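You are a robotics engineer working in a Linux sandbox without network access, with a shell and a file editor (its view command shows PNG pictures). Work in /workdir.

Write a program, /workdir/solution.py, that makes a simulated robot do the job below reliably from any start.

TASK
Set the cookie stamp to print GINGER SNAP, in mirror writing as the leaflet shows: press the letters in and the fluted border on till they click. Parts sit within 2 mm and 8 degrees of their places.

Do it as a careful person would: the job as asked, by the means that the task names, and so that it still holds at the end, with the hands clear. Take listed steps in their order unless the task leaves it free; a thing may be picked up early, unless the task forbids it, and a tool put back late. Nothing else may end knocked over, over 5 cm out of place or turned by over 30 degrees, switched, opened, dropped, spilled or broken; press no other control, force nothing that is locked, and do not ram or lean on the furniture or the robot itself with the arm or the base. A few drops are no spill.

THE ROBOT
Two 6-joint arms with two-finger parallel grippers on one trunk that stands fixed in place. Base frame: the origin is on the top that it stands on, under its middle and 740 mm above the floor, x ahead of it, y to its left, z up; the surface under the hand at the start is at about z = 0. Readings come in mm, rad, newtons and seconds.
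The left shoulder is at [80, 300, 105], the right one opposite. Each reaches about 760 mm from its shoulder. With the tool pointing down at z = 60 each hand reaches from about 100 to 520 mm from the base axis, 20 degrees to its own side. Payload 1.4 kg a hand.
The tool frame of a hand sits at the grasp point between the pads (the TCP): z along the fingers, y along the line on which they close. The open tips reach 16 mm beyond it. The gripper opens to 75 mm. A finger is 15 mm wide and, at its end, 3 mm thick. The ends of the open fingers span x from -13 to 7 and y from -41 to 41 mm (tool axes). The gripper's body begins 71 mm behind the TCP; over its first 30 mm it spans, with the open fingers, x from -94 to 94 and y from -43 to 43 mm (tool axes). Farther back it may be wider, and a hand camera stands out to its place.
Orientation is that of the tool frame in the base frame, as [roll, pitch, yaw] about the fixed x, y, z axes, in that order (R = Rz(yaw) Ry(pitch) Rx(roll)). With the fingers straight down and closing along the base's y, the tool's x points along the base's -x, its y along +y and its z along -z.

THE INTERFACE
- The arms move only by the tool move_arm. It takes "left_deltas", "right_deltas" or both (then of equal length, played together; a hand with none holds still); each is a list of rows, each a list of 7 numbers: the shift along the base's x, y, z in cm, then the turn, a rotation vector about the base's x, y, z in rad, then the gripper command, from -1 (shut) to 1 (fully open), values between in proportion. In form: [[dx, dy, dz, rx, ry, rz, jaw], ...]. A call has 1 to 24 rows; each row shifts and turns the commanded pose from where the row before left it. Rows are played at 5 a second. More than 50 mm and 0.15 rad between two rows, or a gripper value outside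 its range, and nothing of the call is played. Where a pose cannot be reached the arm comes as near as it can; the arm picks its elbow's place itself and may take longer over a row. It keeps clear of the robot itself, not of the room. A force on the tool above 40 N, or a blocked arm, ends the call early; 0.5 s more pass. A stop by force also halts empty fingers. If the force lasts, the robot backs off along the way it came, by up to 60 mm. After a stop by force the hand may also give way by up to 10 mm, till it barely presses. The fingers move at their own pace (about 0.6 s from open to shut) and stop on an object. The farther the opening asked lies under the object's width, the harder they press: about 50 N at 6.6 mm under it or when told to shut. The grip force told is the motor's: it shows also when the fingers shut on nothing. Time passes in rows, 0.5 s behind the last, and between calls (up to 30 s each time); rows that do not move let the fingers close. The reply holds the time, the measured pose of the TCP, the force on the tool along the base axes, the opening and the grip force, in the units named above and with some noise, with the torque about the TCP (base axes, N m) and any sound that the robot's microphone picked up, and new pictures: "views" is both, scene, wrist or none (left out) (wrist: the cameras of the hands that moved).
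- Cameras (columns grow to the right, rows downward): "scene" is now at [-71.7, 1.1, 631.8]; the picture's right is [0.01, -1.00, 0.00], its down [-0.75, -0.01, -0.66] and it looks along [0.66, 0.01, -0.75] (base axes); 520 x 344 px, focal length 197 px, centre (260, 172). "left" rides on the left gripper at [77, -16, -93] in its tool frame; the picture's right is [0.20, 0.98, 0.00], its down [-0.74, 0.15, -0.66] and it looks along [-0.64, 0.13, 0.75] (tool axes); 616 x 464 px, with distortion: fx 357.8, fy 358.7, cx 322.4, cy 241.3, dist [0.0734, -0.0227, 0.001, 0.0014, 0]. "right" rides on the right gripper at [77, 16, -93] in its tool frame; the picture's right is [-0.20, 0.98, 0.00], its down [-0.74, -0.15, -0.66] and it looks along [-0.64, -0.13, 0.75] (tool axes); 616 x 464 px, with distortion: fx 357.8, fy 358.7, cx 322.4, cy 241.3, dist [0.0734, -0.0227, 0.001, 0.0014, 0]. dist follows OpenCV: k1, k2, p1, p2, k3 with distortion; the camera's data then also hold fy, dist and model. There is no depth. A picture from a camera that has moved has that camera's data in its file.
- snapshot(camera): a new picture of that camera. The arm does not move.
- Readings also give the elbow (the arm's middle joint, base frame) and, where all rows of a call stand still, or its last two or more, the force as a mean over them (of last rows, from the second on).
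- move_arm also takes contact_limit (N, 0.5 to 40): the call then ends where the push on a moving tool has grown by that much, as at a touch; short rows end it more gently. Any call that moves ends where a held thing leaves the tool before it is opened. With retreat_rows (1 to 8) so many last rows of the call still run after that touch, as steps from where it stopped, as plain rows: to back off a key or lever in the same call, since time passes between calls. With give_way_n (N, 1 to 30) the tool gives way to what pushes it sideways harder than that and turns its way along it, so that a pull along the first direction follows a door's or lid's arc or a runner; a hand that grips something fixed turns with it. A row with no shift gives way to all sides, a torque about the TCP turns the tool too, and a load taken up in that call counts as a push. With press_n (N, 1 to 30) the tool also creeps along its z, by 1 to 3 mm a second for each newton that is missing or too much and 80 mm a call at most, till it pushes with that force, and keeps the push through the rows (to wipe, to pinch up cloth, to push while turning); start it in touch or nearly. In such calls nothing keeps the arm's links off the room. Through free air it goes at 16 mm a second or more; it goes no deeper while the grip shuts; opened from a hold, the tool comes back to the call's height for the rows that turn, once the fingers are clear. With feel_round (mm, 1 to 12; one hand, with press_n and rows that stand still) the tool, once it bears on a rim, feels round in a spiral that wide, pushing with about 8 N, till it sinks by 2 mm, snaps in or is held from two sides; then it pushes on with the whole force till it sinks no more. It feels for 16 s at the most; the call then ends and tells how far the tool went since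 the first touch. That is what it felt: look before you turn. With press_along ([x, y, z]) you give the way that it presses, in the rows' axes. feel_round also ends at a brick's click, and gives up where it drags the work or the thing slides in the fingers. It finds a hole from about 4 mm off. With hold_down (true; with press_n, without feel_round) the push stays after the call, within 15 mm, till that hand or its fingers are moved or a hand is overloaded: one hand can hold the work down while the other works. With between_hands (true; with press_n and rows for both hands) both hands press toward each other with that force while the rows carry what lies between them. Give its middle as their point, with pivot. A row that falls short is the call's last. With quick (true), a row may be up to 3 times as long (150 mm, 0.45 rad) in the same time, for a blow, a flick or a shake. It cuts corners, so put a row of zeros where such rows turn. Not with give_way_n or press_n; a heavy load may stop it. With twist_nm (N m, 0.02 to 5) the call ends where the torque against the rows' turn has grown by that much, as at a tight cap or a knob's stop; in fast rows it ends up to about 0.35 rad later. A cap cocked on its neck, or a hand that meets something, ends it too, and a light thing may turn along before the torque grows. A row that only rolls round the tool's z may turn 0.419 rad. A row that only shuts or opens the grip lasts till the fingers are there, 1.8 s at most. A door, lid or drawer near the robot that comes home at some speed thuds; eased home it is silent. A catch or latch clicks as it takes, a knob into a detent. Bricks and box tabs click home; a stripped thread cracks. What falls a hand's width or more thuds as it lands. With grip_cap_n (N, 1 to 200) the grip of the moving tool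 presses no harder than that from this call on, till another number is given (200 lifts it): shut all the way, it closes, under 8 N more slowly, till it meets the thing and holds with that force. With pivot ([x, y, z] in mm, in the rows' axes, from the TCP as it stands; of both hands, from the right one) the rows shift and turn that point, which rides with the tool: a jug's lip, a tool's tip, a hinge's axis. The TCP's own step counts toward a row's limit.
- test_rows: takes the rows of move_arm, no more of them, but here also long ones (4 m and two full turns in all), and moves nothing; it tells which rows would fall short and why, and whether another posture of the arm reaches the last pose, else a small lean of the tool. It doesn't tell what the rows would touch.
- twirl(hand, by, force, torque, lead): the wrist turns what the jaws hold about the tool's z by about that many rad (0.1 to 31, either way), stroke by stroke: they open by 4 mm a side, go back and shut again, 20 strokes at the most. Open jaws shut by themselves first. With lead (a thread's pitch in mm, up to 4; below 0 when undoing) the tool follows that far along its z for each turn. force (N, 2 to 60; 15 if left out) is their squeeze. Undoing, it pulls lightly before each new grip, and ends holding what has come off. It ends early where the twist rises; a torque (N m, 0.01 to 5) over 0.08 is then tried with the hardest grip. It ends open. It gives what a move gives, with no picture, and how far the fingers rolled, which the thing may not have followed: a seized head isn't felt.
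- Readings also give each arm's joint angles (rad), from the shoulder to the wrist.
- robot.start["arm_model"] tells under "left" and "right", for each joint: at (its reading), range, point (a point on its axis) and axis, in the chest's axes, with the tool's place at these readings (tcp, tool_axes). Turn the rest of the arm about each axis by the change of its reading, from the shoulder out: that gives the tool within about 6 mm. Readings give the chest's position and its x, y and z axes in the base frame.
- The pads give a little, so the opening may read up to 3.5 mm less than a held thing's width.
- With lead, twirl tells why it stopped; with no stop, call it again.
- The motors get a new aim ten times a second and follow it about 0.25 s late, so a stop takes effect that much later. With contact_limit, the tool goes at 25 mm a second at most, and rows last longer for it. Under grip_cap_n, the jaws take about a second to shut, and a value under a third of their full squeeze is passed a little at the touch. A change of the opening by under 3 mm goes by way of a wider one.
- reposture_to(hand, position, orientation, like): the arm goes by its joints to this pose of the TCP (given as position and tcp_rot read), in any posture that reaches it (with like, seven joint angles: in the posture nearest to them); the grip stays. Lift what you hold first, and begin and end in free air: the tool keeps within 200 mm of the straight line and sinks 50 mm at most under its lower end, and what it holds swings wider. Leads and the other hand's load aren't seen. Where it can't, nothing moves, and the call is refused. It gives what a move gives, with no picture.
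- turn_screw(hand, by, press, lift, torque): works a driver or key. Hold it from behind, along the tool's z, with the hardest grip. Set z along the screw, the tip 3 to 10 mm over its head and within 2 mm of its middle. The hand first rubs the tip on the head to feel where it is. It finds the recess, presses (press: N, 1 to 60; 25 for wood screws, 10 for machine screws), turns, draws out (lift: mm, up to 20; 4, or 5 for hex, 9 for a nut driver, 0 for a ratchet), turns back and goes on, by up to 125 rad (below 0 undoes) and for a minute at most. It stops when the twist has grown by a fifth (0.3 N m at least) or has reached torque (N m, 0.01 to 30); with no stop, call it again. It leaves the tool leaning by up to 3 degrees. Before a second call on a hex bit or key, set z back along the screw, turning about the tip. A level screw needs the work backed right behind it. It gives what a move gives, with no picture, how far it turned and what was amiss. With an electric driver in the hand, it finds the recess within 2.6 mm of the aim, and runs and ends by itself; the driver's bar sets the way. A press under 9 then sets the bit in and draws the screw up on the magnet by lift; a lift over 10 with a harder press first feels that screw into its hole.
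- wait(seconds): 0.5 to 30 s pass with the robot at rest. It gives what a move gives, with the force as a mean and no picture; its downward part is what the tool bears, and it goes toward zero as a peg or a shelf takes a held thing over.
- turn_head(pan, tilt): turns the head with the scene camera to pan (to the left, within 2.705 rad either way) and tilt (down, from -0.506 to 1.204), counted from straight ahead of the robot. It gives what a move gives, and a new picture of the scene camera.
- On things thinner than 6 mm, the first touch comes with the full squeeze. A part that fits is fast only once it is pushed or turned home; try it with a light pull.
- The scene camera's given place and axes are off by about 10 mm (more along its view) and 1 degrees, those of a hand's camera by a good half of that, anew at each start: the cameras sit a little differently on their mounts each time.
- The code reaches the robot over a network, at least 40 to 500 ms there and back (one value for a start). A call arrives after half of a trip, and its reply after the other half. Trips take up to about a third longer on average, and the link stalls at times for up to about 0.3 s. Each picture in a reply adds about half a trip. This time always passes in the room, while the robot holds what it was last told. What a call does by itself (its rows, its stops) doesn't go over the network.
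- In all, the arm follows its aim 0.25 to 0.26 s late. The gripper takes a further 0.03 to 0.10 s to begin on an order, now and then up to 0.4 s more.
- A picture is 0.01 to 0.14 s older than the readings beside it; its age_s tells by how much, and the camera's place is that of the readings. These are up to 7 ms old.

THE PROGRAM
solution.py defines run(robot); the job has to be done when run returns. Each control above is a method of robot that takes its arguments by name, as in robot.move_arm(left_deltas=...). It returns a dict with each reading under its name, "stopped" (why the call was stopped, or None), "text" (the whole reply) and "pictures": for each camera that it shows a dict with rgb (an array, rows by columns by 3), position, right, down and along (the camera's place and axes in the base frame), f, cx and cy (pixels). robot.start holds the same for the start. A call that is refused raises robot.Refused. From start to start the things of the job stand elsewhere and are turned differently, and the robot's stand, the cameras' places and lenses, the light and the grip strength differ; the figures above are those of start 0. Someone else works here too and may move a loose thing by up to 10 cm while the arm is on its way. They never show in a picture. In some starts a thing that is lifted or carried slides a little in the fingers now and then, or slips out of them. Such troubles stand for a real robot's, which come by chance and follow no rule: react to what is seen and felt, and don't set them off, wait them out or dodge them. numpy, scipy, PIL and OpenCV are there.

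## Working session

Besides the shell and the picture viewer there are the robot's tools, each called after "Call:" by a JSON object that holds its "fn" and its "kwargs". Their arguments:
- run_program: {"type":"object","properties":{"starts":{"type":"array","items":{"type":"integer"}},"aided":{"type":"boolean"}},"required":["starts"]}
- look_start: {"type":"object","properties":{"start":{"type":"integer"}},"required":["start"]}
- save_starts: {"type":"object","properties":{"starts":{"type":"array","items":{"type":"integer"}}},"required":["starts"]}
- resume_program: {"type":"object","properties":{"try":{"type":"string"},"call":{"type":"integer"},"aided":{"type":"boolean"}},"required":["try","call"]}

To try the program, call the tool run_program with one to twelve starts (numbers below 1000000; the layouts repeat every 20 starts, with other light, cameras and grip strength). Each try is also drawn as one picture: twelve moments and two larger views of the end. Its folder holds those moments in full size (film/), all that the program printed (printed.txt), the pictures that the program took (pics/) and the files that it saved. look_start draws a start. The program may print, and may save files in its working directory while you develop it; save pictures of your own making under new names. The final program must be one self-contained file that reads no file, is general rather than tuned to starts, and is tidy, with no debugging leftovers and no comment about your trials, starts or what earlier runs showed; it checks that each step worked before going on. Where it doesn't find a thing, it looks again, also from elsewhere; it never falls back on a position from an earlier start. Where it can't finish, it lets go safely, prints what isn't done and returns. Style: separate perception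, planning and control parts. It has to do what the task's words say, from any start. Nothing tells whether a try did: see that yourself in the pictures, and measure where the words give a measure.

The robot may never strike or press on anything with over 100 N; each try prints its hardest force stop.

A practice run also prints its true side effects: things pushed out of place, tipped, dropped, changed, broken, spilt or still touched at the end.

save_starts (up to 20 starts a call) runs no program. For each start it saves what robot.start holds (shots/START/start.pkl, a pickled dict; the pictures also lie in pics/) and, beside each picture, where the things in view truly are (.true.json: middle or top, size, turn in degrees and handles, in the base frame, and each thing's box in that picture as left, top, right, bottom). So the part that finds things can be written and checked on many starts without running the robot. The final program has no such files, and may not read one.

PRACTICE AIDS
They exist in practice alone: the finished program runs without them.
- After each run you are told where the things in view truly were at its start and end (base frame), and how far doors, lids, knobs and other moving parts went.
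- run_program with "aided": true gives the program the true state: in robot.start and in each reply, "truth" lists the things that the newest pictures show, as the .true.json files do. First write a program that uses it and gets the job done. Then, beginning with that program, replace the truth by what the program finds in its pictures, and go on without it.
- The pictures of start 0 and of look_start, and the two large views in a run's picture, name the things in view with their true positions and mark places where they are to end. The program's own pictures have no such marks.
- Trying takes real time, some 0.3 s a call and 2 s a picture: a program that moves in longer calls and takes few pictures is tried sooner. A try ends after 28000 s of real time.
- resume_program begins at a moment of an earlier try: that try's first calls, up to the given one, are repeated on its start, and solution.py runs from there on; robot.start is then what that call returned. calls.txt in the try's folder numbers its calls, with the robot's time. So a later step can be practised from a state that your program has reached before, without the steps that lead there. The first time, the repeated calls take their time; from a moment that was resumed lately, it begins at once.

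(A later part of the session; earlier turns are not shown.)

```bash
cd /workdir && wc -l src/*.py && cat src/a_geometry.py src/b_models.py src/c_pictures.py
```

```text
  116 src/a_geometry.py
  199 src/b_models.py
  162 src/c_pictures.py
  195 src/d_finders.py
  172 src/e_world.py
  370 src/f_planning.py
  518 src/g_control.py
 1732 total
"""Sets a cookie stamp to print GINGER SNAP: presses in the ten letters, then the fluted border.

Parts: geometry, models of the things, perception, planning, control, and the job itself.
Lengths are in mm. A pose is a 4x4 matrix; a solid is a convex set of planes (n, d), n.p + d <= 0.
"""
from collections import namedtuple
from functools import cached_property, lru_cache, partial

import cv2
import numpy as np
from scipy.optimize import least_squares
from scipy.spatial import ConvexHull
from scipy.spatial.transform import Rotation

cv2.setNumThreads(1)
inv, norm = np.linalg.inv, np.linalg.norm

# ======================================================================================
# Geometry
# ======================================================================================

X, Y, Z = np.eye(3)


def pose(place=(0, 0, 0), rotation=np.eye(3)):
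    place, rotation = np.asarray(place, float), np.asarray(rotation, float)
    matrix = np.zeros(np.broadcast_shapes(place.shape[:-1], rotation.shape[:-2]) + (4, 4))
    matrix[..., :3, :3], matrix[..., :3, 3], matrix[..., 3, 3] = rotation, place, 1
    return matrix


def shift(x, y, z):
    return pose(np.stack(np.broadcast_arrays(x, y, z), -1))


def spin(axis, degrees):
    angle = np.radians(degrees)[..., None, None]
    cross = np.cross(np.eye(3), axis)
    return pose(rotation=np.eye(3) + np.sin(angle) * cross + (1 - np.cos(angle)) * cross @ cross)


def twist(vector):
    """The pose for a shift and a rotation vector."""
    return pose(vector[:3], cv2.Rodrigues(np.array(vector[3:6], float))[0])


def untwist(matrix):
    return np.concatenate([matrix[..., :3, 3], Rotation.from_matrix(matrix[..., :3, :3]).as_rotvec()], -1)


def apply(matrix, points):
    moved = np.asarray(points, float) @ np.swapaxes(matrix[..., :3, :3], -1, -2)
    return moved + (matrix[:3, 3] if matrix.ndim == 2 else matrix[..., None, :3, 3])


def unit(vectors):
    return vectors / norm(vectors, axis=-1, keepdims=True)


def apart(a, b):
    """Distance and angle (degrees) between two poses."""
    step = untwist(inv(a) @ b)
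    return norm(step[:3]), np.degrees(norm(step[3:]))


def lean(matrix):
    """Degrees between a pose's z axis and the vertical."""
    return np.degrees(np.arccos(np.clip(matrix[..., 2, 2], -1, 1)))


def heading(matrix):
    return np.degrees(np.arctan2(matrix[1, 0] - matrix[0, 1], matrix[0, 0] + matrix[1, 1]))


def levelled(matrix, height=None):
    return shift(*matrix[:2, 3], matrix[2, 3] if height is None else height) @ spin(Z, heading(matrix))


def grid(*axes):
    return np.stack(np.meshgrid(*axes, indexing='ij'), -1).reshape(-1, len(axes)).astype(float)


def steps(reach, step):
    return np.arange(-reach, reach + step / 2, step)


def nudges(reach, step, turn=0, turn_step=1):
    """Level shifts and turns on a grid."""
    x, y, degrees = grid(steps(reach, step), steps(reach, step), steps(turn, turn_step)).T
    return shift(x, y, 0) @ spin(Z, degrees)


def box(low, high):
    return np.r_[np.c_[np.eye(3), np.negative(high)], np.c_[-np.eye(3), low]]


def hull(points):
    return np.unique(ConvexHull(points).equations.round(5), axis=0)


def placed(solid, matrix):
    return solid @ inv(matrix)


def gap(solid, points):
    """How far points lie outside a solid, at least."""
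    return (points @ solid[:, :3].T + solid[:, 3]).max(-1)


def behind(solid, points, margin):
    """Which points a solid hides from the origin."""
    slope = points @ solid[:, :3].T
    crossing = (margin - solid[:, 3]) / np.where(slope == 0, 1e-9, slope)
    return np.where(slope < 0, crossing, 0).max(-1) < np.where(slope < 0, 1, np.minimum(crossing, 1)).min(-1)


# ======================================================================================
# Models of the things
# ======================================================================================
# An edge point is a row: place, direction along the edge, direction out of the shape, and the
# mix of red, green and blue that falls on the way out (none: any change of colour counts).

RED, BLUE, BRIGHT, DARK, ANY = np.array([[.6, -1, 0], [-1, 0, 1], [.33] * 3, [-.33] * 3, [0] * 3])


def edge(start, end, outward, colour, step=2.5, trim=1.0):
    start, end = np.asarray(start, float), np.asarray(end, float)
    length = norm(end - start)
    count = max(1, round(length / step))
    along = (end - start) / length
    places = start + np.outer(trim + (length - 2 * trim) * (np.arange(count) + .5) / count, along)
    return np.c_[places, np.tile(np.r_[along, outward, colour], (count, 1))]


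class Block:
    """The twelve edges of a box, each with the two faces that meet in it."""

    def __init__(self, low, high, colour, step):
        low, high = np.array(low, float), np.array(high, float)
        self.solid, self.corners = box(low, high), grid(*zip(low, high))
        rows, faces = [], []
        for i in range(6):
            for j in range(i + 1, 6):
                if i % 3 != j % 3:
                    pair = self.solid[[i, j]]
                    ends = self.corners[np.abs(self.corners @ pair[:, :3].T + pair[:, 3]).max(1) < 1e-6]
                    rows.append(edge(*ends, pair[:, :3].sum(0), colour, step))
                    faces += [(i, j)] * len(rows[-1])
        self.points, self.faces = np.vstack(rows), np.array(faces)

    def facing(self, eye):
        return self.solid @ np.r_[eye, 1] > 0

    def edges(self, eye, creases=False):
        """The outline as seen from the eye and, if asked, the edges within it."""
        seen = self.facing(eye)[self.faces].sum(1)
        return self.points[seen >= 1 if creases else seen == 1]


# A letter's frame: origin under its middle, x along its 16 mm side, y to the top of the glyph.
BODY_HEIGHT, LETTER_HEIGHT, STROKE = 22.2, 26.0, 1.1
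MIDDLE, SIGN = np.array([0, 0, 12.]), np.array([0, 0, 24.1])
BODY = Block((-8.05, -10.05, 1.6), (8.05, 10.05, BODY_HEIGHT - .2), ANY, 1.8)
LETTER = Block((-8, -10, 0), (8, 10, LETTER_HEIGHT), ANY, 8)
SIGN_SOLID = box((-6.2, -8.2, BODY_HEIGHT), (6.2, 8.2, LETTER_HEIGHT))
STROKES = {
    'A': [[(-5.1, -7.1), (0, 7.1), (5.1, -7.1)], [(-3.3, -2.6), (3.3, -2.6)]],
    'E': [[(-5.1, 7.1), (5.1, 7.1), (5.1, -7.1), (-5.1, -7.1)], [(5.1, .3), (-2.5, .3)]],
    'G': [[(-5, 5.1), (-2.5, 7.1), (2.5, 7.1), (5.1, 4.3), (5.1, -4.3), (2.5, -7.1), (-2.5, -7.1),
           (-5.1, -4.3), (-5.1, -.6), (-.6, -.6)]],
    'I': [[(-3.5, 7.1), (3.5, 7.1)], [(0, 7.1), (0, -7.1)], [(-3.5, -7.1), (3.5, -7.1)]],
    'N': [[(5.1, -7.1), (5.1, 7.1), (-5.1, -7.1), (-5.1, 7.1)]],
    'P': [[(5.1, -7.1), (5.1, 7.1), (-2.4, 7.1), (-5.1, 5), (-5.1, 1.1), (-2.4, -1.1), (5.1, -1.1)]],
    'R': [[(5.1, -7.1), (5.1, 7.1), (-2.5, 7.1), (-5.1, 5.1), (-5.1, 1.6), (-2.5, -.4), (5.1, -.4)],
          [(0, -.4), (-5.1, -7.1)]],
    'S': [[(-5, 5.2), (-2.6, 7.1), (2.6, 7.1), (5.1, 5.1), (5.1, 2.2), (2.6, .4), (-2.6, -.4), (-5.1, -2.2),
           (-5.1, -5.1), (-2.6, -7.1), (2.6, -7.1), (5, -5.2)]],
}
SAME_UPSIDE_DOWN = 'INS'


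class Glyph:
    """The raised red sign on a letter, in mirror writing."""

    def __init__(self, lines):
        self.segments = np.array([pair for line in lines for pair in zip(line, line[1:])], float)
        rows = []
        for start, end in np.pad(self.segments, ((0, 0), (0, 0), (0, 1))):
            along = unit(end - start)
            side = np.cross(Z, along)
            for out in (side, -side):
                rows.append(edge(start + STROKE * out, end + STROKE * out, out, RED, 1.3, .2))
            for tip, out in ((start, -along), (end, along)):
                rows.append(np.r_[tip + STROKE * out, side, out, RED])
        rows = np.vstack(rows)
        self.outline = rows[self.distance(rows[:, :2] + .5 * rows[:, 6:8]) > .48]

    def distance(self, points):
        """How far points in the plane lie outside the strokes."""
        start, run = self.segments[:, 0], self.segments[:, 1] - self.segments[:, 0]
        offset = points[..., None, :] - start
        part = np.clip((offset * run).sum(-1) / (run * run).sum(-1), 0, 1)
        return norm(offset - part[..., None] * run, axis=-1).min(-1) - STROKE

    def edges(self, eye):
        """The outline of the red as seen from the eye, and the edges of the body that it leaves free."""
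        sight = eye[:2] / max(eye[2] - LETTER_HEIGHT, 1)
        red = self.outline.copy()
        red[:, 2] = np.where(red[:, 6:8] @ sight > 0, BODY_HEIGHT, LETTER_HEIGHT)
        body = BODY.edges(eye)
        rows = np.r_[red, body]
        probe = np.r_[red[:, :2] + .7 * red[:, 6:8], body[:, :2]]
        rise = np.linspace(BODY_HEIGHT, LETTER_HEIGHT, 4) - rows[:, 2:3]
        room = self.distance(probe[:, None] + rise[..., None] * sight).min(1)
        return rows[room > np.repeat([.55, .8], [len(red), len(body)])]


GLYPHS = {name: Glyph(lines) for name, lines in STROKES.items()}

# The border's frame: origin under its middle, y along its length.
BORDER_HEIGHT, HOLE_HALF, WALL_MIDDLE = 28.0, np.array([35.3, 66.2]), np.array([37.2, 68.2])
BORDER = Block((-39.4, -70.4, 1.2), (39.4, 70.4, 29.7), RED, 2.3)
HOLE = Block((*-HOLE_HALF, 4.6), (*HOLE_HALF, BORDER_HEIGHT), RED, 2.3)
WALLS = [box((-39, -70, 0), (-35.4, 70, 28)), box((35.4, -70, 0), (39, 70, 28)),
         box((-39, -70, 0), (39, -66.4, 28)), box((-39, 66.4, 0), (39, 70, 28))]


def rectangle(half, height, step):
    corners = np.c_[np.multiply(half, [(1, 1), (-1, 1), (-1, -1), (1, -1)]), [height] * 4]
    return np.vstack([np.linspace(a, b, round(norm(b - a) / step), endpoint=False)
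                      for a, b in zip(corners, np.roll(corners, 1, 0))])


def border_edges(eye):
    """The border's outline and that of the opening through it."""
    rims = HOLE.points[HOLE.points[:, 5] == 0] * np.r_[[1] * 6, -1, -1, 0, 1, 1, 1]
    other = HOLE.corners[:2, 2].sum() - rims[:, 2:3]
    through = eye + (rims[:, :3] - eye) * (other - eye[2]) / (rims[:, 2:3] - eye[2])
    return np.r_[BORDER.edges(eye), rims[(np.abs(through[:, :2]) < HOLE_HALF - .5).all(1)]]


# The stamp's frame: origin on the middle of its blue plate, x toward the row of six sockets.
STAMP_HEIGHT, SOCKET_DEPTH, SOCKET_HALF = 34.0, 10.0, np.array([10.4, 8.4])
PLATE = Block((-34.86, -65.91, -9.84), (34.86, 65.91, 0), BLUE, 3)
FOOT = box((-50, -80, -STAMP_HEIGHT), (50, 80, -10))
TEXT = 'GINGERSNAP'
SEATS = [shift(x, 20 * i - 10 * (count - 1), -SOCKET_DEPTH) @ spin(Z, -90)
         for x, count in ((19, 6), (-19, 4)) for i in range(count)]
BORDER_SEAT = shift(0, 0, -12)
UNDER_SIGN = box((-8, -10, 0), (8, 10, BODY_HEIGHT - 1.2))


def stamp_edges(eye, filled):
    """The plate's outline, the near rims of the empty sockets and the signs in the filled ones."""
    rows = [PLATE.edges(eye)]
    for socket, seat in enumerate(SEATS):
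        if socket in filled:
            sign = GLYPHS[TEXT[socket]].edges(apply(inv(seat), eye))
            sign = sign[sign[:, 9:].any(1)][::2]
            rows.append(np.c_[apply(seat, sign[:, :3]), sign[:, 3:6] @ seat[:3, :3].T,
                              sign[:, 6:9] @ seat[:3, :3].T, sign[:, 9:]])
            continue
        centre, half = seat[:3, 3] * [1, 1, 0], np.r_[SOCKET_HALF, 0]
        for out in (X, -X, Y, -Y):
            middle, run = centre + out * half, np.cross(Z, out) * half
            if (eye - middle) @ out > -3:
                rows.append(edge(middle - run, middle + run, -out, BRIGHT, 3.2, 1.5))
    rows = np.vstack(rows)
    for socket in filled:
        rows = rows[~behind(placed(UNDER_SIGN, pose(-eye) @ SEATS[socket]), rows[:, :3] - eye, .8)]
    return rows


# The leaflet's frame: origin under the middle of its front edge, x to the back. It leans back.
LEAFLET_SOLID = hull([(x, y, z) for y in (-212, 212) for x, z in ((0, 0), (153, 267), (195, 0))])
LEAFLET_INK = np.array([[' .+#'.index(cell) for cell in row] for row in (
    '...... ..  .... ... ', '     +. ...... .. ..', '                    ', '.++.    +++.  ...   ',
    '.####+ .++++. .++++.', '+####+ .+++.. ..++. ', '..+++. .....   .... ', '                    ',
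    '.    .        .. ...', ' ..    .#++.  ......', '.++++. +####+.#####+', '.+++++ #####+.#####+',
    '.++##. ..++#..#####+', '.....         ......', '....................')], float).ravel()
LEAFLET_CELLS = apply(spin(Y, 30), grid(np.arange(290, 0, -20), np.arange(190, -200, -20), [0])[:, ::-1])

# The hand, in the tool's frame. FINGER: corners of one finger, y counted from its inner face.
DOWN, TIP, JAW_OPEN = spin(Y, 180), 14.0, 75.0
FINGER = np.array([(6.42, 2.36, 15.04), (6.69, 7.19, -13.04), (7.01, 22.44, -50), (4.88, .03, 14.54),
                   (-6.42, -.35, 12.34), (-37.34, 1.32, -22), (6, 0, -22), (6, 0, -14), (-75, 3, -64),
                   (9, 3, -66), (9, 34, -66)])
PALM = np.r_[grid([-94, -72, 72, 94], steps(43, 17.2), [-71]), grid([-40, 0, 40], [-43, 0, 43], [-71]),
             grid([-94, 0, 100], [-43, 43], [-105]), grid([-50, 50], [-45, 45], [-150, -210])]


def fingers(opening):
    return [(FINGER + Y * opening / 2) * [1, side, 1] for side in (1, -1)]


def finger_edges(opening):
    return np.vstack([edge(corners[a], corners[b], Y * side * out, DARK, 2.2, 1.5)
                      for corners, side in zip(fingers(opening), (1, -1))
                      for a, b, out in ((0, 1, 1), (1, 2, 1), (3, 4, -1), (4, 5, -1))])


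@lru_cache
def hand_solids(opening):
    """What hides things from the hand's own camera."""
    pieces = [0, 1, 3, 4, 5, 6], [1, 2, 5, 7, 8, 9, 10]
    return [hull(corners[piece]) for corners in fingers(opening) for piece in pieces] + [
        box((-94, -45, -140), (10, 45, -62))]


def hand_points(opening):
    """Points on the hand that must keep clear of things."""
    return np.vstack([np.linspace(corners[a], corners[b], count) for corners in fingers(opening)
                      for a, b, count in ((0, 1, 4), (1, 2, 3), (4, 5, 5), (5, 8, 3), (3, 4, 2))] + [PALM])


# ======================================================================================
# Perception
# ======================================================================================

CELL = 2.5
TABLE = np.stack(np.meshgrid(np.arange(20, 700, CELL), np.arange(-700, 700, CELL), [0.], indexing='ij'), -1)[:, :, 0]


class Fit(namedtuple('Fit', 'pose share count')):
    """A fitted pose, with the share and the number of edge points that the picture bears out."""

    @property
    def merit(self):
        return self.count * self.share ** 2


@lru_cache
def lens_maps(fx, fy, cx, cy, distortion, shape):
    lens = np.array([[fx, 0, cx], [0, fy, cy], [0, 0, 1]])
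    u, v = cv2.initUndistortRectifyMap(lens, np.array(distortion), None, lens, shape[::-1], cv2.CV_32FC1)
    return u, v, (u > 3) & (u < shape[1] - 4) & (v > 3) & (v < shape[0] - 4)


class Picture:
    """An undistorted picture with the camera's pose and the solids that stand in its view."""

    def __init__(self, data, camera=None, solids=()):
        self.focal = np.array([data['f'], data.get('fy', data['f'])])
        self.centre = np.array([data['cx'], data['cy']])
        rgb = np.asarray(data['rgb'], np.float32)
        u, v, self.valid = lens_maps(*self.focal, *self.centre, tuple(data.get('dist', (0.,) * 5)), rgb.shape[:2])
        self.rgb = np.clip(cv2.remap(rgb, u, v, cv2.INTER_CUBIC, borderMode=cv2.BORDER_REPLICATE), 0, 255)
        if camera is None:
            axes = Rotation.from_matrix(np.transpose([data['right'], data['down'], data['along']]))
            camera = pose(data['position'], axes.as_matrix())
        self.camera, self.view, self.eye, self.solids = camera, inv(camera), camera[:3, 3], list(solids)

    @cached_property
    def red(self):
        red, green, blue = cv2.split(self.rgb)
        return np.clip((red + blue - 2 * green) / (red + green + blue + 30) / .18 - .1, 0, 1)

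    @cached_property
    def warmth(self):
        """Below zero on the blue plate, well above it on wood."""
        red, _, blue = cv2.split(cv2.GaussianBlur(self.rgb, (0, 0), 1))
        return (red - blue) / (red + blue + 20)

    def distance(self, point):
        return norm(point - self.eye)

    def scale(self, point):
        """Pixels to the mm at a point."""
        return self.focal[0] / max(apply(self.view, point)[2], 50)

    def pixels(self, points):
        local = apply(self.view, points)
        return local[..., :2] / np.maximum(local[..., 2:], 1) * self.focal + self.centre

    def on_level(self, pixels, height):
        """Where the rays through pixels meet a level plane."""
        flat = (pixels - self.centre) / self.focal
        rays = np.concatenate([flat, np.ones_like(flat[..., :1])], -1) @ self.camera[:3, :3].T
        return self.eye + rays * (height - self.eye[2]) / np.minimum(rays[..., 2:], -1e-3)

    def sample(self, image, pixels):
        flat = pixels.reshape(-1, 2).astype(np.float32)
        padded = np.resize(flat, (len(flat) // 512 + 1, 512, 2))
        values = cv2.remap(image, padded, None, cv2.INTER_LINEAR, borderMode=cv2.BORDER_REPLICATE)
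        return values.reshape((-1,) + image.shape[2:])[:len(flat)].reshape(pixels.shape[:-1] + image.shape[2:])

    def sees(self, points, solids=(), margin=.8):
        """Which points lie in the picture with nothing in front of them."""
        pixels = self.pixels(points)
        inside = np.clip(pixels, 0, np.array(self.valid.shape[::-1]) - 1).astype(int)
        seen = self.valid[inside[..., 1], inside[..., 0]] & (np.abs(pixels - inside).max(-1) < 1)
        local = apply(self.view, points)
        seen &= local[..., 2] > 20
        for solid in (*self.solids, *solids):
            seen &= ~behind(solid @ self.camera, local, margin)
        return seen

    def open_to(self, height, solids=(), margin=2):
        """A mask of the pixels whose rays get down to a level."""
        rows, columns = self.valid.shape
        pixels = np.stack(np.meshgrid(np.arange(1.5, columns, 4), np.arange(1.5, rows, 4)), -1)
        seen = self.sees(self.on_level(pixels, height), solids, margin).astype(np.float32)
        return (cv2.resize(seen, (columns, rows)) > .7) * self.valid.astype(np.float32)

    def from_above(self, image, height):
        """An image laid out on the cells of the table, as if all it shows were at that height."""
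        return self.sample(image, self.pixels(TABLE + Z * height))

    def project_edges(self, rows, matrix):
        """Pixels of edge points, and the directions across the edges and out of the shape."""
        pixels = self.pixels(apply(matrix, rows[:, :3]))
        along, out = (self.pixels(apply(matrix, rows[:, :3] + .01 * rows[:, k:k + 3])) - pixels for k in (3, 6))
        across = along[..., ::-1] * [1, -1] / (norm(along, axis=-1, keepdims=True) + 1e-12)
        return pixels, np.where((across * out).sum(-1, keepdims=True) < 0, -across, across)

    def contrast(self, inner, outer, colours):
        """The step between two colours in the mix asked for, relative to their brightness."""
        step = inner - outer
        size = np.where(colours.any(-1), (step * colours).sum(-1), norm(step, axis=-1) * .5)
        return size / ((inner + outer).mean(-1) / 2 + 30)

    def find_edges(self, pixels, across, colours, reach):
        """For each edge point, how far off the edge lies in the picture, and its contrast."""
        steps = np.arange(-reach - 1.5, reach + 1.6, .5)
        lines = pixels[:, None] + steps[:, None] * across[:, None]
        along = across[:, None, ::-1] * [1, -1]
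        profile = sum(self.sample(self.rgb, lines + k * along) for k in (-.8, 0, .8)) / 3
        fall = profile[:, :-4] - profile[:, 4:]
        fall = np.where(colours.any(-1)[:, None], (fall * colours[:, None]).sum(-1), norm(fall, axis=-1))
        steps, rows = steps[2:-2], np.arange(len(pixels))
        best = (fall * np.exp(-.5 * (steps / reach) ** 2))[:, 1:-1].argmax(1) + 1
        a, b, c = (fall[rows, best + k] for k in (-1, 0, 1))
        offset = steps[best] + .5 * np.clip(.5 * (a - c) / np.minimum(a - 2 * b + c, -1e-6), -1, 1)
        return offset, self.contrast(profile[rows, best], profile[rows, best + 4], colours)

    def rate(self, edges, start, poses, solids=(), width=1.0):
        """How well a model's edges, as they look at start, meet the picture's at each of some poses."""
        rows = edges(apply(inv(start), self.eye))
        rows = rows[self.sees(apply(start, rows[:, :3]), solids)]
        if len(rows) < 8:
            return np.zeros(len(poses))
        rows = rows[::len(rows) // 160 + 1]
        across = self.project_edges(rows, start)[1] * max(1.5, width * self.scale(start[:3, 3]))
        pixels = self.pixels(apply(poses, rows[:, :3]))
        inner, outer = (self.sample(self.rgb, pixels + side * across) for side in (-1, 1))
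        return np.clip(self.contrast(inner, outer, rows[:, 9:]), -.1, .25).mean(1)

    def fit(self, edges, start, spread, reach, solids=(), axes=np.eye(3), prior=None):
        """Fits a model's edges to those within reach (mm) in the picture.

        spread tells how far (mm, degrees) along and about the axes it may lie from the prior pose.
        """
        matrix, prior = start, start if prior is None else prior
        weights = np.kron(np.eye(2), axes.T @ prior[:3, :3]) / np.r_[spread[:3], np.radians(spread[3:])][:, None]
        stiffness, widest = weights.T @ weights, reach * self.scale(start[:3, 3])
        for span in [round(r) for r in widest * .65 ** np.arange(8) if r > 2.5] + [2, 2]:
            rows = edges(apply(inv(matrix), self.eye))
            rows = rows[self.sees(apply(matrix, rows[:, :3]), solids)]
            if len(rows) < 8:
                return Fit(matrix, 0, 0)
            pixels, across = self.project_edges(rows, matrix)
            offset, contrast = self.find_edges(pixels, across, rows[:, 9:], span)
            found, target = contrast > .045, pixels + across * offset[:, None]
            for _ in range(3):
                local = apply(self.view @ matrix, rows[:, :3])
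                depth = np.maximum(local[:, 2:], 1)
                miss = ((target - local[:, :2] / depth * self.focal - self.centre) * across).sum(1)
                pull = across * self.focal / depth
                pull = np.c_[pull, -(pull * local[:, :2] / depth).sum(1)] @ (self.view @ matrix)[:3, :3]
                slope = np.c_[pull, np.cross(rows[:, :3], pull)]
                weighted = slope.T * found / ((span / 4) ** 2 + miss ** 2)
                matrix = matrix @ twist(np.linalg.solve(
                    weighted @ slope + stiffness, weighted @ miss - stiffness @ untwist(inv(prior) @ matrix)))
        good = found & (np.abs(miss) < 1)
        return Fit(matrix, good.mean(), good.sum())
```

```bash
cd /workdir && cat src/d_finders.py src/e_world.py
```

```text
def climb(rate, best, *stages):
    """Searches level poses on ever finer grids. Returns the best and its rating."""
    for stage in stages:
        poses = best @ nudges(*stage)
        ratings = rate(poses)
        best = poses[ratings.argmax()]
    return best, ratings.max()


def peaks(image, size, least):
    """Places on the table where an image from above, smoothed over size (mm), peaks."""
    smooth = cv2.GaussianBlur(image, (0, 0), size / CELL / 3)
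    top = (smooth > least) & (smooth == cv2.dilate(smooth, np.ones((round(size / CELL) | 1,) * 2)))
    return TABLE[top][np.argsort(-smooth[top])]


def find_mount(shots, mount, opening):
    """Where a hand's camera sits, from the fingers in the mean of its pictures."""
    mean = Picture({**shots[0], 'rgb': np.mean([shot['rgb'] for shot in shots], 0)}, np.eye(4))
    rows, start = finger_edges(opening), inv(mount)
    poses = pose(grid(steps(14, 1.4), steps(14, 1.4), steps(20, 4))) @ start
    best = poses[mean.rate(lambda eye: rows, start, poses, width=1.5).argmax()]
    fit = mean.fit(lambda eye: rows, best, (6, 6, 10, .6, .6, .6), 2.5, prior=start)
    return inv(fit.pose) if fit.share > .45 else mount


def find_leaflet(picture, near, *stages):
    """Matches the leaflet's pattern of ink. Returns its pose and the correlation."""
    free = picture.open_to(0)
    blur = partial(cv2.GaussianBlur, ksize=(0, 0), sigmaX=min(6 * picture.scale(apply(near, (60, 0, 100))), 12))
    dark = -blur(picture.rgb.mean(2) * free) / (blur(free) + 1e-3)
    both = np.dstack([dark, free])

    def rate(poses):
        values, seen = np.moveaxis(picture.sample(both, picture.pixels(apply(poses, LEAFLET_CELLS))), -1, 0)
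        count = seen.sum(1, keepdims=True) + 1e-6
        a, b = ((v - (v * seen).sum(1, keepdims=True) / count) * seen for v in (values, LEAFLET_INK))
        return (a * b).sum(1) / (norm(a, axis=1) * norm(b, axis=1) + 1e-6) * np.minimum(count[:, 0] / 70, 1)

    return climb(rate, near, *stages)


def spot_stamp(picture, solids):
    """The rough pose of the largest blue patch, or None."""
    free = picture.open_to(STAMP_HEIGHT, solids)
    cold = np.maximum(.04 - picture.warmth, 0) * free
    coldest = cv2.GaussianBlur(picture.from_above(cold, STAMP_HEIGHT), (0, 0), 12 / CELL).max()
    blue = np.clip(3 * cold / max(coldest, .05) - 1, 0, 1)
    found = peaks(picture.from_above(blue, STAMP_HEIGHT), 90, .12)
    if not len(found):
        return None
    inside = grid(steps(30, 10), steps(60, 12), [-5])
    around = np.r_[rectangle((43, 74), -5, 12), rectangle((55, 86), -5, 12)]
    image, weights = (blue - .25) * free, np.repeat([1, -1], [len(inside), len(around)])

    def rate(poses):
        return picture.sample(image, picture.pixels(apply(poses, np.r_[inside, around]))) @ weights

    return climb(rate, pose(found[0] + Z * STAMP_HEIGHT), (50, 10, 90, 12), (9, 3, 9, 3))[0]


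def lock_on(picture, edges, start, spread, solids):
    """Fits a level thing that lies within about 8 mm of start."""
    best, _ = climb(lambda poses: picture.rate(edges, start, poses, solids, 1.2), start, (8, 2, 4.5, 1.5))
    return picture.fit(edges, best, spread, 3, solids)


def find_stamp(picture, near, filled, solids, slack=1.0):
    """The best fit of the stamp, starting from where it was and from where blue shows."""
    edges, spread = partial(stamp_edges, filled=filled), np.multiply((6, 6, 3, 1, 1, 4), slack)
    starts, spotted = [levelled(near, STAMP_HEIGHT)], spot_stamp(picture, solids)
    if spotted is not None:
        if len(filled) < 4:
            spotted = picture.fit(PLATE.edges, spotted, spread, 10, solids).pose
        starts += [spotted, spotted @ spin(Z, 180)]
    fits = [lock_on(picture, edges, start, spread, solids) for start in starts]
    return max(fits, key=lambda fit: fit.merit * (1 if apart(fit.pose, near)[1] < 90 else .85))


def find_border(picture, near, solids):
    """The best fit of the border, starting from where it was and from where much red shows."""
    spread = (6, 6, 3, 1.5, 1.5, 4)
    fits = [] if near is None else [lock_on(picture, border_edges, near, spread, solids)]
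    if fits and fits[0].share > .75 and fits[0].count > 120:
        return fits[0]
    free = picture.open_to(BORDER_HEIGHT, solids)
    rims = np.vstack([rectangle(WALL_MIDDLE, height, 12) for height in (4, BORDER_HEIGHT - 2)])
    for place in peaks(picture.from_above(picture.red * free, 18), 120, .07)[:1]:
        image = cv2.GaussianBlur((picture.red - .25) * free, (0, 0), 2.5 * picture.scale(place))
        best, _ = climb(lambda poses: picture.sample(image, picture.pixels(apply(poses, rims))).mean(1),
                        pose(place + 3 * Z), (63, 7, 90, 9), (6, 2, 8, 2))
        fits.append(lock_on(picture, border_edges, best, spread, solids))
    return max(fits, key=lambda fit: fit.merit, default=Fit(None, 0, 0))


SIGN_STEP, SIGN_SIZE, SIGN_SLIDE = .75, 37, 7
SIGN_GRID = SIGN_STEP * grid(*[steps(SIGN_SIZE // 2, 1)] * 2, [0])
SIGN_KEYS = [(name, turn) for name in GLYPHS for turn in range(0, 180 if name in SAME_UPSIDE_DOWN else 360, 10)]
SIGN_MASKS = np.float32([np.clip(.5 - GLYPHS[name].distance(apply(spin(Z, -turn), SIGN_GRID)[:, :2]), 0, 1)
                         for name, turn in SIGN_KEYS]).reshape(-1, SIGN_SIZE, SIGN_SIZE)


def likeness(picture, free, name, matrix):
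    """How well a glyph at a pose covers the red there (1: fully), and what share of it is in view."""
    points, eye = grid(steps(10, .6), steps(12, .6), [SIGN[2]]), apply(inv(matrix), picture.eye)
    smear = np.outer(np.linspace(-1.9, 1.9, 5), eye[:2] / max(eye[2] - SIGN[2], 1))
    distance = GLYPHS[name].distance(points[:, None, :2] + smear).min(1)
    pixels = picture.pixels(apply(matrix, points))
    model, seen = np.clip(.5 - distance * picture.scale(matrix[:3, 3]) / 2.5, 0, 1), picture.sample(free, pixels)
    red = picture.sample(picture.red, pixels)
    return 2 * (red * model) @ seen / ((red ** 2 + model ** 2) @ seen + 1e-6), model @ seen / model.sum()


def read_letter(picture, free, pixel, level, solids):
    """Reads an upright letter whose red lies about a pixel. Returns its name, fit, likeness and share in view."""
    centre = picture.on_level(pixel, level + SIGN[2])
    span = steps(SIGN_SIZE // 2 + SIGN_SLIDE, 1)
    pixels = picture.pixels(centre + SIGN_STEP * grid(span, span, [0])).reshape(len(span), -1, 2)
    seen, red = (np.lib.stride_tricks.sliding_window_view(picture.sample(image, pixels), (SIGN_SIZE,) * 2)
                 .reshape(-1, SIGN_SIZE ** 2) for image in (free, picture.red * free))
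    sight = (picture.eye - centre)[:2] / (picture.eye - centre)[2]
    masks = np.max([np.roll(SIGN_MASKS, np.round(sight * rise / SIGN_STEP).astype(int), (1, 2))
                    for rise in np.linspace(-1.9, 1.9, 5)], 0).reshape(len(SIGN_KEYS), -1)
    match = 2 * masks @ red.T / (masks ** 2 @ seen.T + (red ** 2).sum(1) + 20)
    slides, tried, readings = SIGN_STEP * grid(*[steps(SIGN_SLIDE, 1)] * 2, [0]), [], []
    for index in np.argsort(-match.max(1))[:30]:
        name, turn = SIGN_KEYS[index]
        if len(tried) > 3 or match[index].max() < match.max() - .08:
            break
        if not any(name == other and abs((turn - angle + 180) % 360 - 180) < 40 for other, angle in tried):
            tried.append((name, turn))
            start = pose(centre + slides[match[index].argmax()] - SIGN) @ spin(Z, turn)
            fit = picture.fit(GLYPHS[name].edges, start, (4, 4, 2, .7, .7, 8), 1.6, solids)
            readings.append((name, fit, *likeness(picture, free, name, fit.pose)))
    return max(readings, key=lambda reading: reading[2] + .2 * reading[1].share)


def tipped_edges(eye):
    return BODY.edges(eye, creases=True)


def fit_tipped(picture, free, start, solids, rise=2.5):
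    """Fits a letter's bare body. Returns the fit, or None where the red near it is not at its sign."""
    fit = picture.fit(tipped_edges, start, (4, 4, rise, 10, 10, 10), 2, solids)
    around = picture.pixels(apply(fit.pose, MIDDLE) + grid(steps(17, 1), steps(17, 1), [0]))
    red = picture.sample(picture.red * free, around) ** 2
    rays = picture.on_level(around, -10) - picture.eye
    on_sign = behind(placed(SIGN_SOLID, pose(-picture.eye) @ fit.pose), rays, 1.5)
    return fit if fit.share > .75 and fit.count > 55 and red @ ~on_sign < 8 + .2 * red.sum() else None


def find_tipped(picture, free, pixel, level, solids):
    """Finds a letter that lies or leans, with its red about a pixel."""
    for tips in ((90,), (65, 115, 40)):
        guesses = []
        for turned in (spin(Z, turn) @ spin(axis, tip) for axis in (X, Y) for tip in tips for turn in range(0, 360, 10)):
            sign = apply(turned, SIGN)
            height = level - apply(turned, LETTER.corners)[:, 2].min() + sign[2]
            start = pose(picture.on_level(pixel, height) - sign) @ turned
            poses = nudges(9, 1.5) @ start
            ratings = picture.rate(tipped_edges, start, poses, solids)
            guesses.append((ratings.max(), poses[ratings.argmax()]))
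        guesses.sort(key=lambda guess: -guess[0])
        fits = [fit for _, start in guesses[:8] if (fit := fit_tipped(picture, free, start, solids))]
        if fits:
            return max(fits, key=lambda fit: fit.merit)
    return None


def pale_beside(picture, place):
    """Whether something as pale as a letter's body lies beside a red spot."""
    pixels = picture.pixels(place + grid(steps(16, 1), steps(16, 1), [0]))
    blue, red = picture.sample(picture.rgb, pixels)[:, 2], picture.sample(picture.red, pixels)
    return (red > .9).sum() > 8 and np.percentile(blue, 90) > 1.6 * np.median(blue[red > .9]) + 20


def find_held(picture, part, tool):
    """Where a part sits between the fingers. It may have slid in their plane."""
    spread, axes = (3, .5, 3, 1, 6, 1), tool[:3, :3]
    if part.name == BORDER_NAME:
        spread = (3, 1.5, 3, 3, 6, 2)
    fit = picture.fit(part.edges, part.pose, spread, 2.5, axes=axes)
    if fit.share < .8:
        best = []
        for turn in steps(42, 6):
            start = tool @ shift(0, 0, TIP) @ spin(Y, turn) @ shift(0, 0, -TIP) @ inv(tool) @ part.pose
            poses = pose(grid(steps(12, 1.5), [0], steps(12, 1.5)) @ axes.T) @ start
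            ratings = picture.rate(part.edges, start, poses)
            best.append((ratings.max(), poses[ratings.argmax()]))
        best.sort(key=lambda guess: -guess[0])
        fit = max([fit] + [picture.fit(part.edges, start, spread, 2, axes=axes) for _, start in best[:3]],
                  key=lambda fit: fit.merit)
    return fit.pose if fit.share > .62 and fit.count > 25 else None


BORDER_NAME, TIPPED = 'border', '?'
CELLS = TABLE[4::8, 4::8].reshape(-1, 3)


class Part:
    """A loose letter or the border. A letter that does not stand upright has no name yet."""

    def __init__(self, name, matrix):
        self.name, self.pose, self.seen = name, matrix, None

    @property
    def shape(self):
        return BORDER if self.name == BORDER_NAME else LETTER

    @property
    def edges(self):
        return {BORDER_NAME: border_edges, TIPPED: tipped_edges}.get(self.name) or GLYPHS[self.name].edges

    @property
    def middle(self):
        return apply(self.pose, MIDDLE)

    def solids(self):
        return [placed(solid, self.pose) for solid in (WALLS if self.name == BORDER_NAME else [LETTER.solid])]

    def update(self, name, matrix, picture):
        """Takes a new sighting; a part that looks the same both ways keeps its way round."""
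        if (name == BORDER_NAME or name in SAME_UPSIDE_DOWN + TIPPED) and apart(matrix, self.pose)[1] > 120:
            matrix = matrix @ spin(Z, 180)
        self.name, self.pose, self.seen = name, matrix, picture


class World:
    """What is known of the table, brought up to date by every picture."""

    def __init__(self, leaflet, stamp):
        self.leaflet, self.leaflet_doubt, self.stamp, self.stamp_seen = leaflet, 30, stamp, None
        self.parts, self.filled = [], set()
        self.bare = np.zeros(TABLE.shape[:2], np.float32)
        self.interest = 1.0 * (CELLS[:, 0] > 70) * (np.hypot(CELLS[:, 0] - 60, np.abs(CELLS[:, 1]) - 300) < 580)

    def named(self, name):
        return [part for part in self.parts if part.name == name]

    def leaflet_solid(self):
        return placed(LEAFLET_SOLID, self.leaflet)

    def stamp_solids(self):
        return [placed(solid, self.stamp) for solid in (FOOT, PLATE.solid)]

    def in_sockets(self, solid):
        return [placed(solid, self.stamp @ SEATS[socket]) for socket in self.filled]

    def solids(self, but=None):
        loose = [solid for part in self.parts if part is not but for solid in part.solids()]
        return [self.leaflet_solid(), *self.stamp_solids(), *self.in_sockets(LETTER.solid), *loose]

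    def wonder_about(self, place, radius, weight):
        self.interest += weight * np.exp(-.5 * (norm(CELLS[:, :2] - place[:2], axis=1) / radius) ** 2)

    def forget(self, part):
        if part in self.parts:
            self.parts.remove(part)
        self.wonder_about(part.middle, 70, 2)

    def observe(self, picture, held=None):
        self.observe_leaflet(picture)
        self.observe_stamp(picture)
        if not held or held.name != BORDER_NAME:
            self.observe_border(picture)
        self.observe_table(picture)
        self.observe_letters(picture)

    def observe_leaflet(self, picture):
        found, match = find_leaflet(picture, self.leaflet, (30, 6, 4, 2), (4, 2, 1, 1))
        if match < .8:
            found, match = find_leaflet(picture, self.leaflet, (120, 15, 12, 6), (12, 4, 4, 2))
        if match > .85:
            self.leaflet, self.leaflet_doubt = found, 0

    def observe_stamp(self, picture):
        walls = [solid for part in self.named(BORDER_NAME) for solid in part.solids()]
        fit = find_stamp(picture, self.stamp, self.filled, [self.leaflet_solid(), *walls])
        if fit.share > .78 and fit.count > 85 and lean(fit.pose) < 5:
            self.stamp, self.stamp_seen = fit.pose, picture

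    def observe_border(self, picture):
        known = next(iter(self.named(BORDER_NAME)), None)
        fixed = [self.leaflet_solid(), *self.stamp_solids(), *self.in_sockets(LETTER.solid)]
        fit = find_border(picture, known and known.pose, fixed)
        if fit.share > .68 and fit.count > (90 if known and apart(fit.pose, known.pose)[0] < 10 else 140):
            if not known:
                known = Part(BORDER_NAME, fit.pose)
                self.parts.append(known)
            known.update(BORDER_NAME, fit.pose, picture)

    def observe_table(self, picture):
        """Marks where bare wood shows, and loses interest in what has been seen."""
        solids = self.solids()
        near = np.clip((430 - norm(TABLE - picture.eye, axis=-1)) / 150, 0, 1)
        weight = .7 * near * picture.from_above(picture.open_to(0, solids), 0)
        self.bare += weight * ((picture.from_above(picture.warmth, 0) > .17) - self.bare)
        signs = CELLS + SIGN
        self.interest *= 1 - view_quality(signs - picture.eye) * (.4 * picture.sees(signs) + .55 * picture.sees(signs, solids))

    def observe_letters(self, picture):
        walls = [solid for part in self.named(BORDER_NAME) for solid in part.solids()]
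        solids = [*self.stamp_solids(), *walls]
        free = picture.open_to(LETTER_HEIGHT, [self.leaflet_solid()]) * picture.open_to(0, walls + self.in_sockets(SIGN_SOLID), 3)
        for part in self.named(TIPPED):
            if picture.distance(part.middle) < 330 and (fit := fit_tipped(picture, free, part.pose, solids)):
                part.update(TIPPED, fit.pose, picture)
        spots = peaks(picture.from_above(picture.red * free, LETTER_HEIGHT), 20, .05) + Z * LETTER_HEIGHT
        for spot in spots[norm(spots - picture.eye, axis=1) < 420][:16]:
            self.identify(picture, free, spot, solids)
        for part in list(self.parts):
            if part.seen is not picture and part.name != BORDER_NAME and picture.distance(part.middle) < 300:
                around = part.middle + grid([-14, 14], [-14, 14], [12])
                in_view = picture.sample(free, picture.pixels(around)).all() and picture.sees(around, self.solids(part)).all()
                if in_view and not (norm(spots - part.middle, axis=1) < 35).any():
                    self.forget(part)

    def identify(self, picture, free, spot, solids):
        """Takes a red spot for an upright letter, a tipped one, or a place to look at again."""
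        pixel, levels = picture.pixels(spot), [2]
        over_stamp = apply(inv(self.stamp), picture.on_level(pixel, STAMP_HEIGHT + 18))
        if (np.abs(over_stamp[:2]) < (60, 90)).all():
            if self.stamp_seen is not picture and self.filled:
                return
            levels += [STAMP_HEIGHT, STAMP_HEIGHT - 9]
        name, fit, match, in_view = max((read_letter(picture, free, pixel, level, solids) for level in levels),
                                        key=lambda reading: reading[2] + .3 * reading[1].share)
        if match > .87 and fit.share > .68 and in_view > .8:
            return self.enter(name, fit.pose, picture)
        explained = any(part.seen is picture and norm(picture.pixels(apply(part.pose, SIGN)) - pixel)
                        < 14 * picture.scale(spot) for part in self.parts)
        if explained or not pale_beside(picture, spot):
            return
        if picture.distance(spot) < 330 and in_view > .8:
            fits = [fit for level in levels[:2] if (fit := find_tipped(picture, free, pixel, level, solids))]
            if fits:
                return self.enter(TIPPED, max(fits, key=lambda fit: fit.merit).pose, picture)
        if not any(norm(part.middle - spot) < 30 for part in self.parts):
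            self.wonder_about(spot, 15, 6)

    def enter(self, name, matrix, picture):
        new = Part(name, matrix)
        old = [part for part in self.parts if part.name != BORDER_NAME and norm(part.middle - new.middle) < 15]
        if not old:
            self.parts.append(new)
        next(iter(old), new).update(name, matrix, picture)

    def check_socket(self, picture, socket):
        """How high (mm) the right letter stands over its seat: inf where it is not there, None where unseen."""
        name, seat = TEXT[socket], self.stamp @ SEATS[socket]
        others = [placed(LETTER.solid, self.stamp @ SEATS[other]) for other in self.filled - {socket}]
        free = picture.open_to(STAMP_HEIGHT + 14, margin=1)
        if self.stamp_seen is not picture or likeness(picture, free, name, seat)[1] < .8:
            return None
        poses = seat @ shift(0, 0, np.arange(0, 11.))
        start = poses[picture.rate(GLYPHS[name].edges, seat, poses, others).argmax()]
        fit = picture.fit(GLYPHS[name].edges, start, (.3, .3, 3, 1, 1, 1.5), 1.5, others + self.stamp_solids())
        offset = untwist(inv(seat) @ fit.pose)
        return offset[2] if likeness(picture, free, name, fit.pose)[0] > .8 and norm(offset[:2]) < 2 else np.inf


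def view_quality(rays):
    """How well a letter can be read along rays from the camera."""
    distance = norm(rays, axis=-1)
    return np.clip((430 - distance) / 130, 0, 1) * np.clip((-rays[..., 2] / distance - .4) / .25, 0, 1)
```

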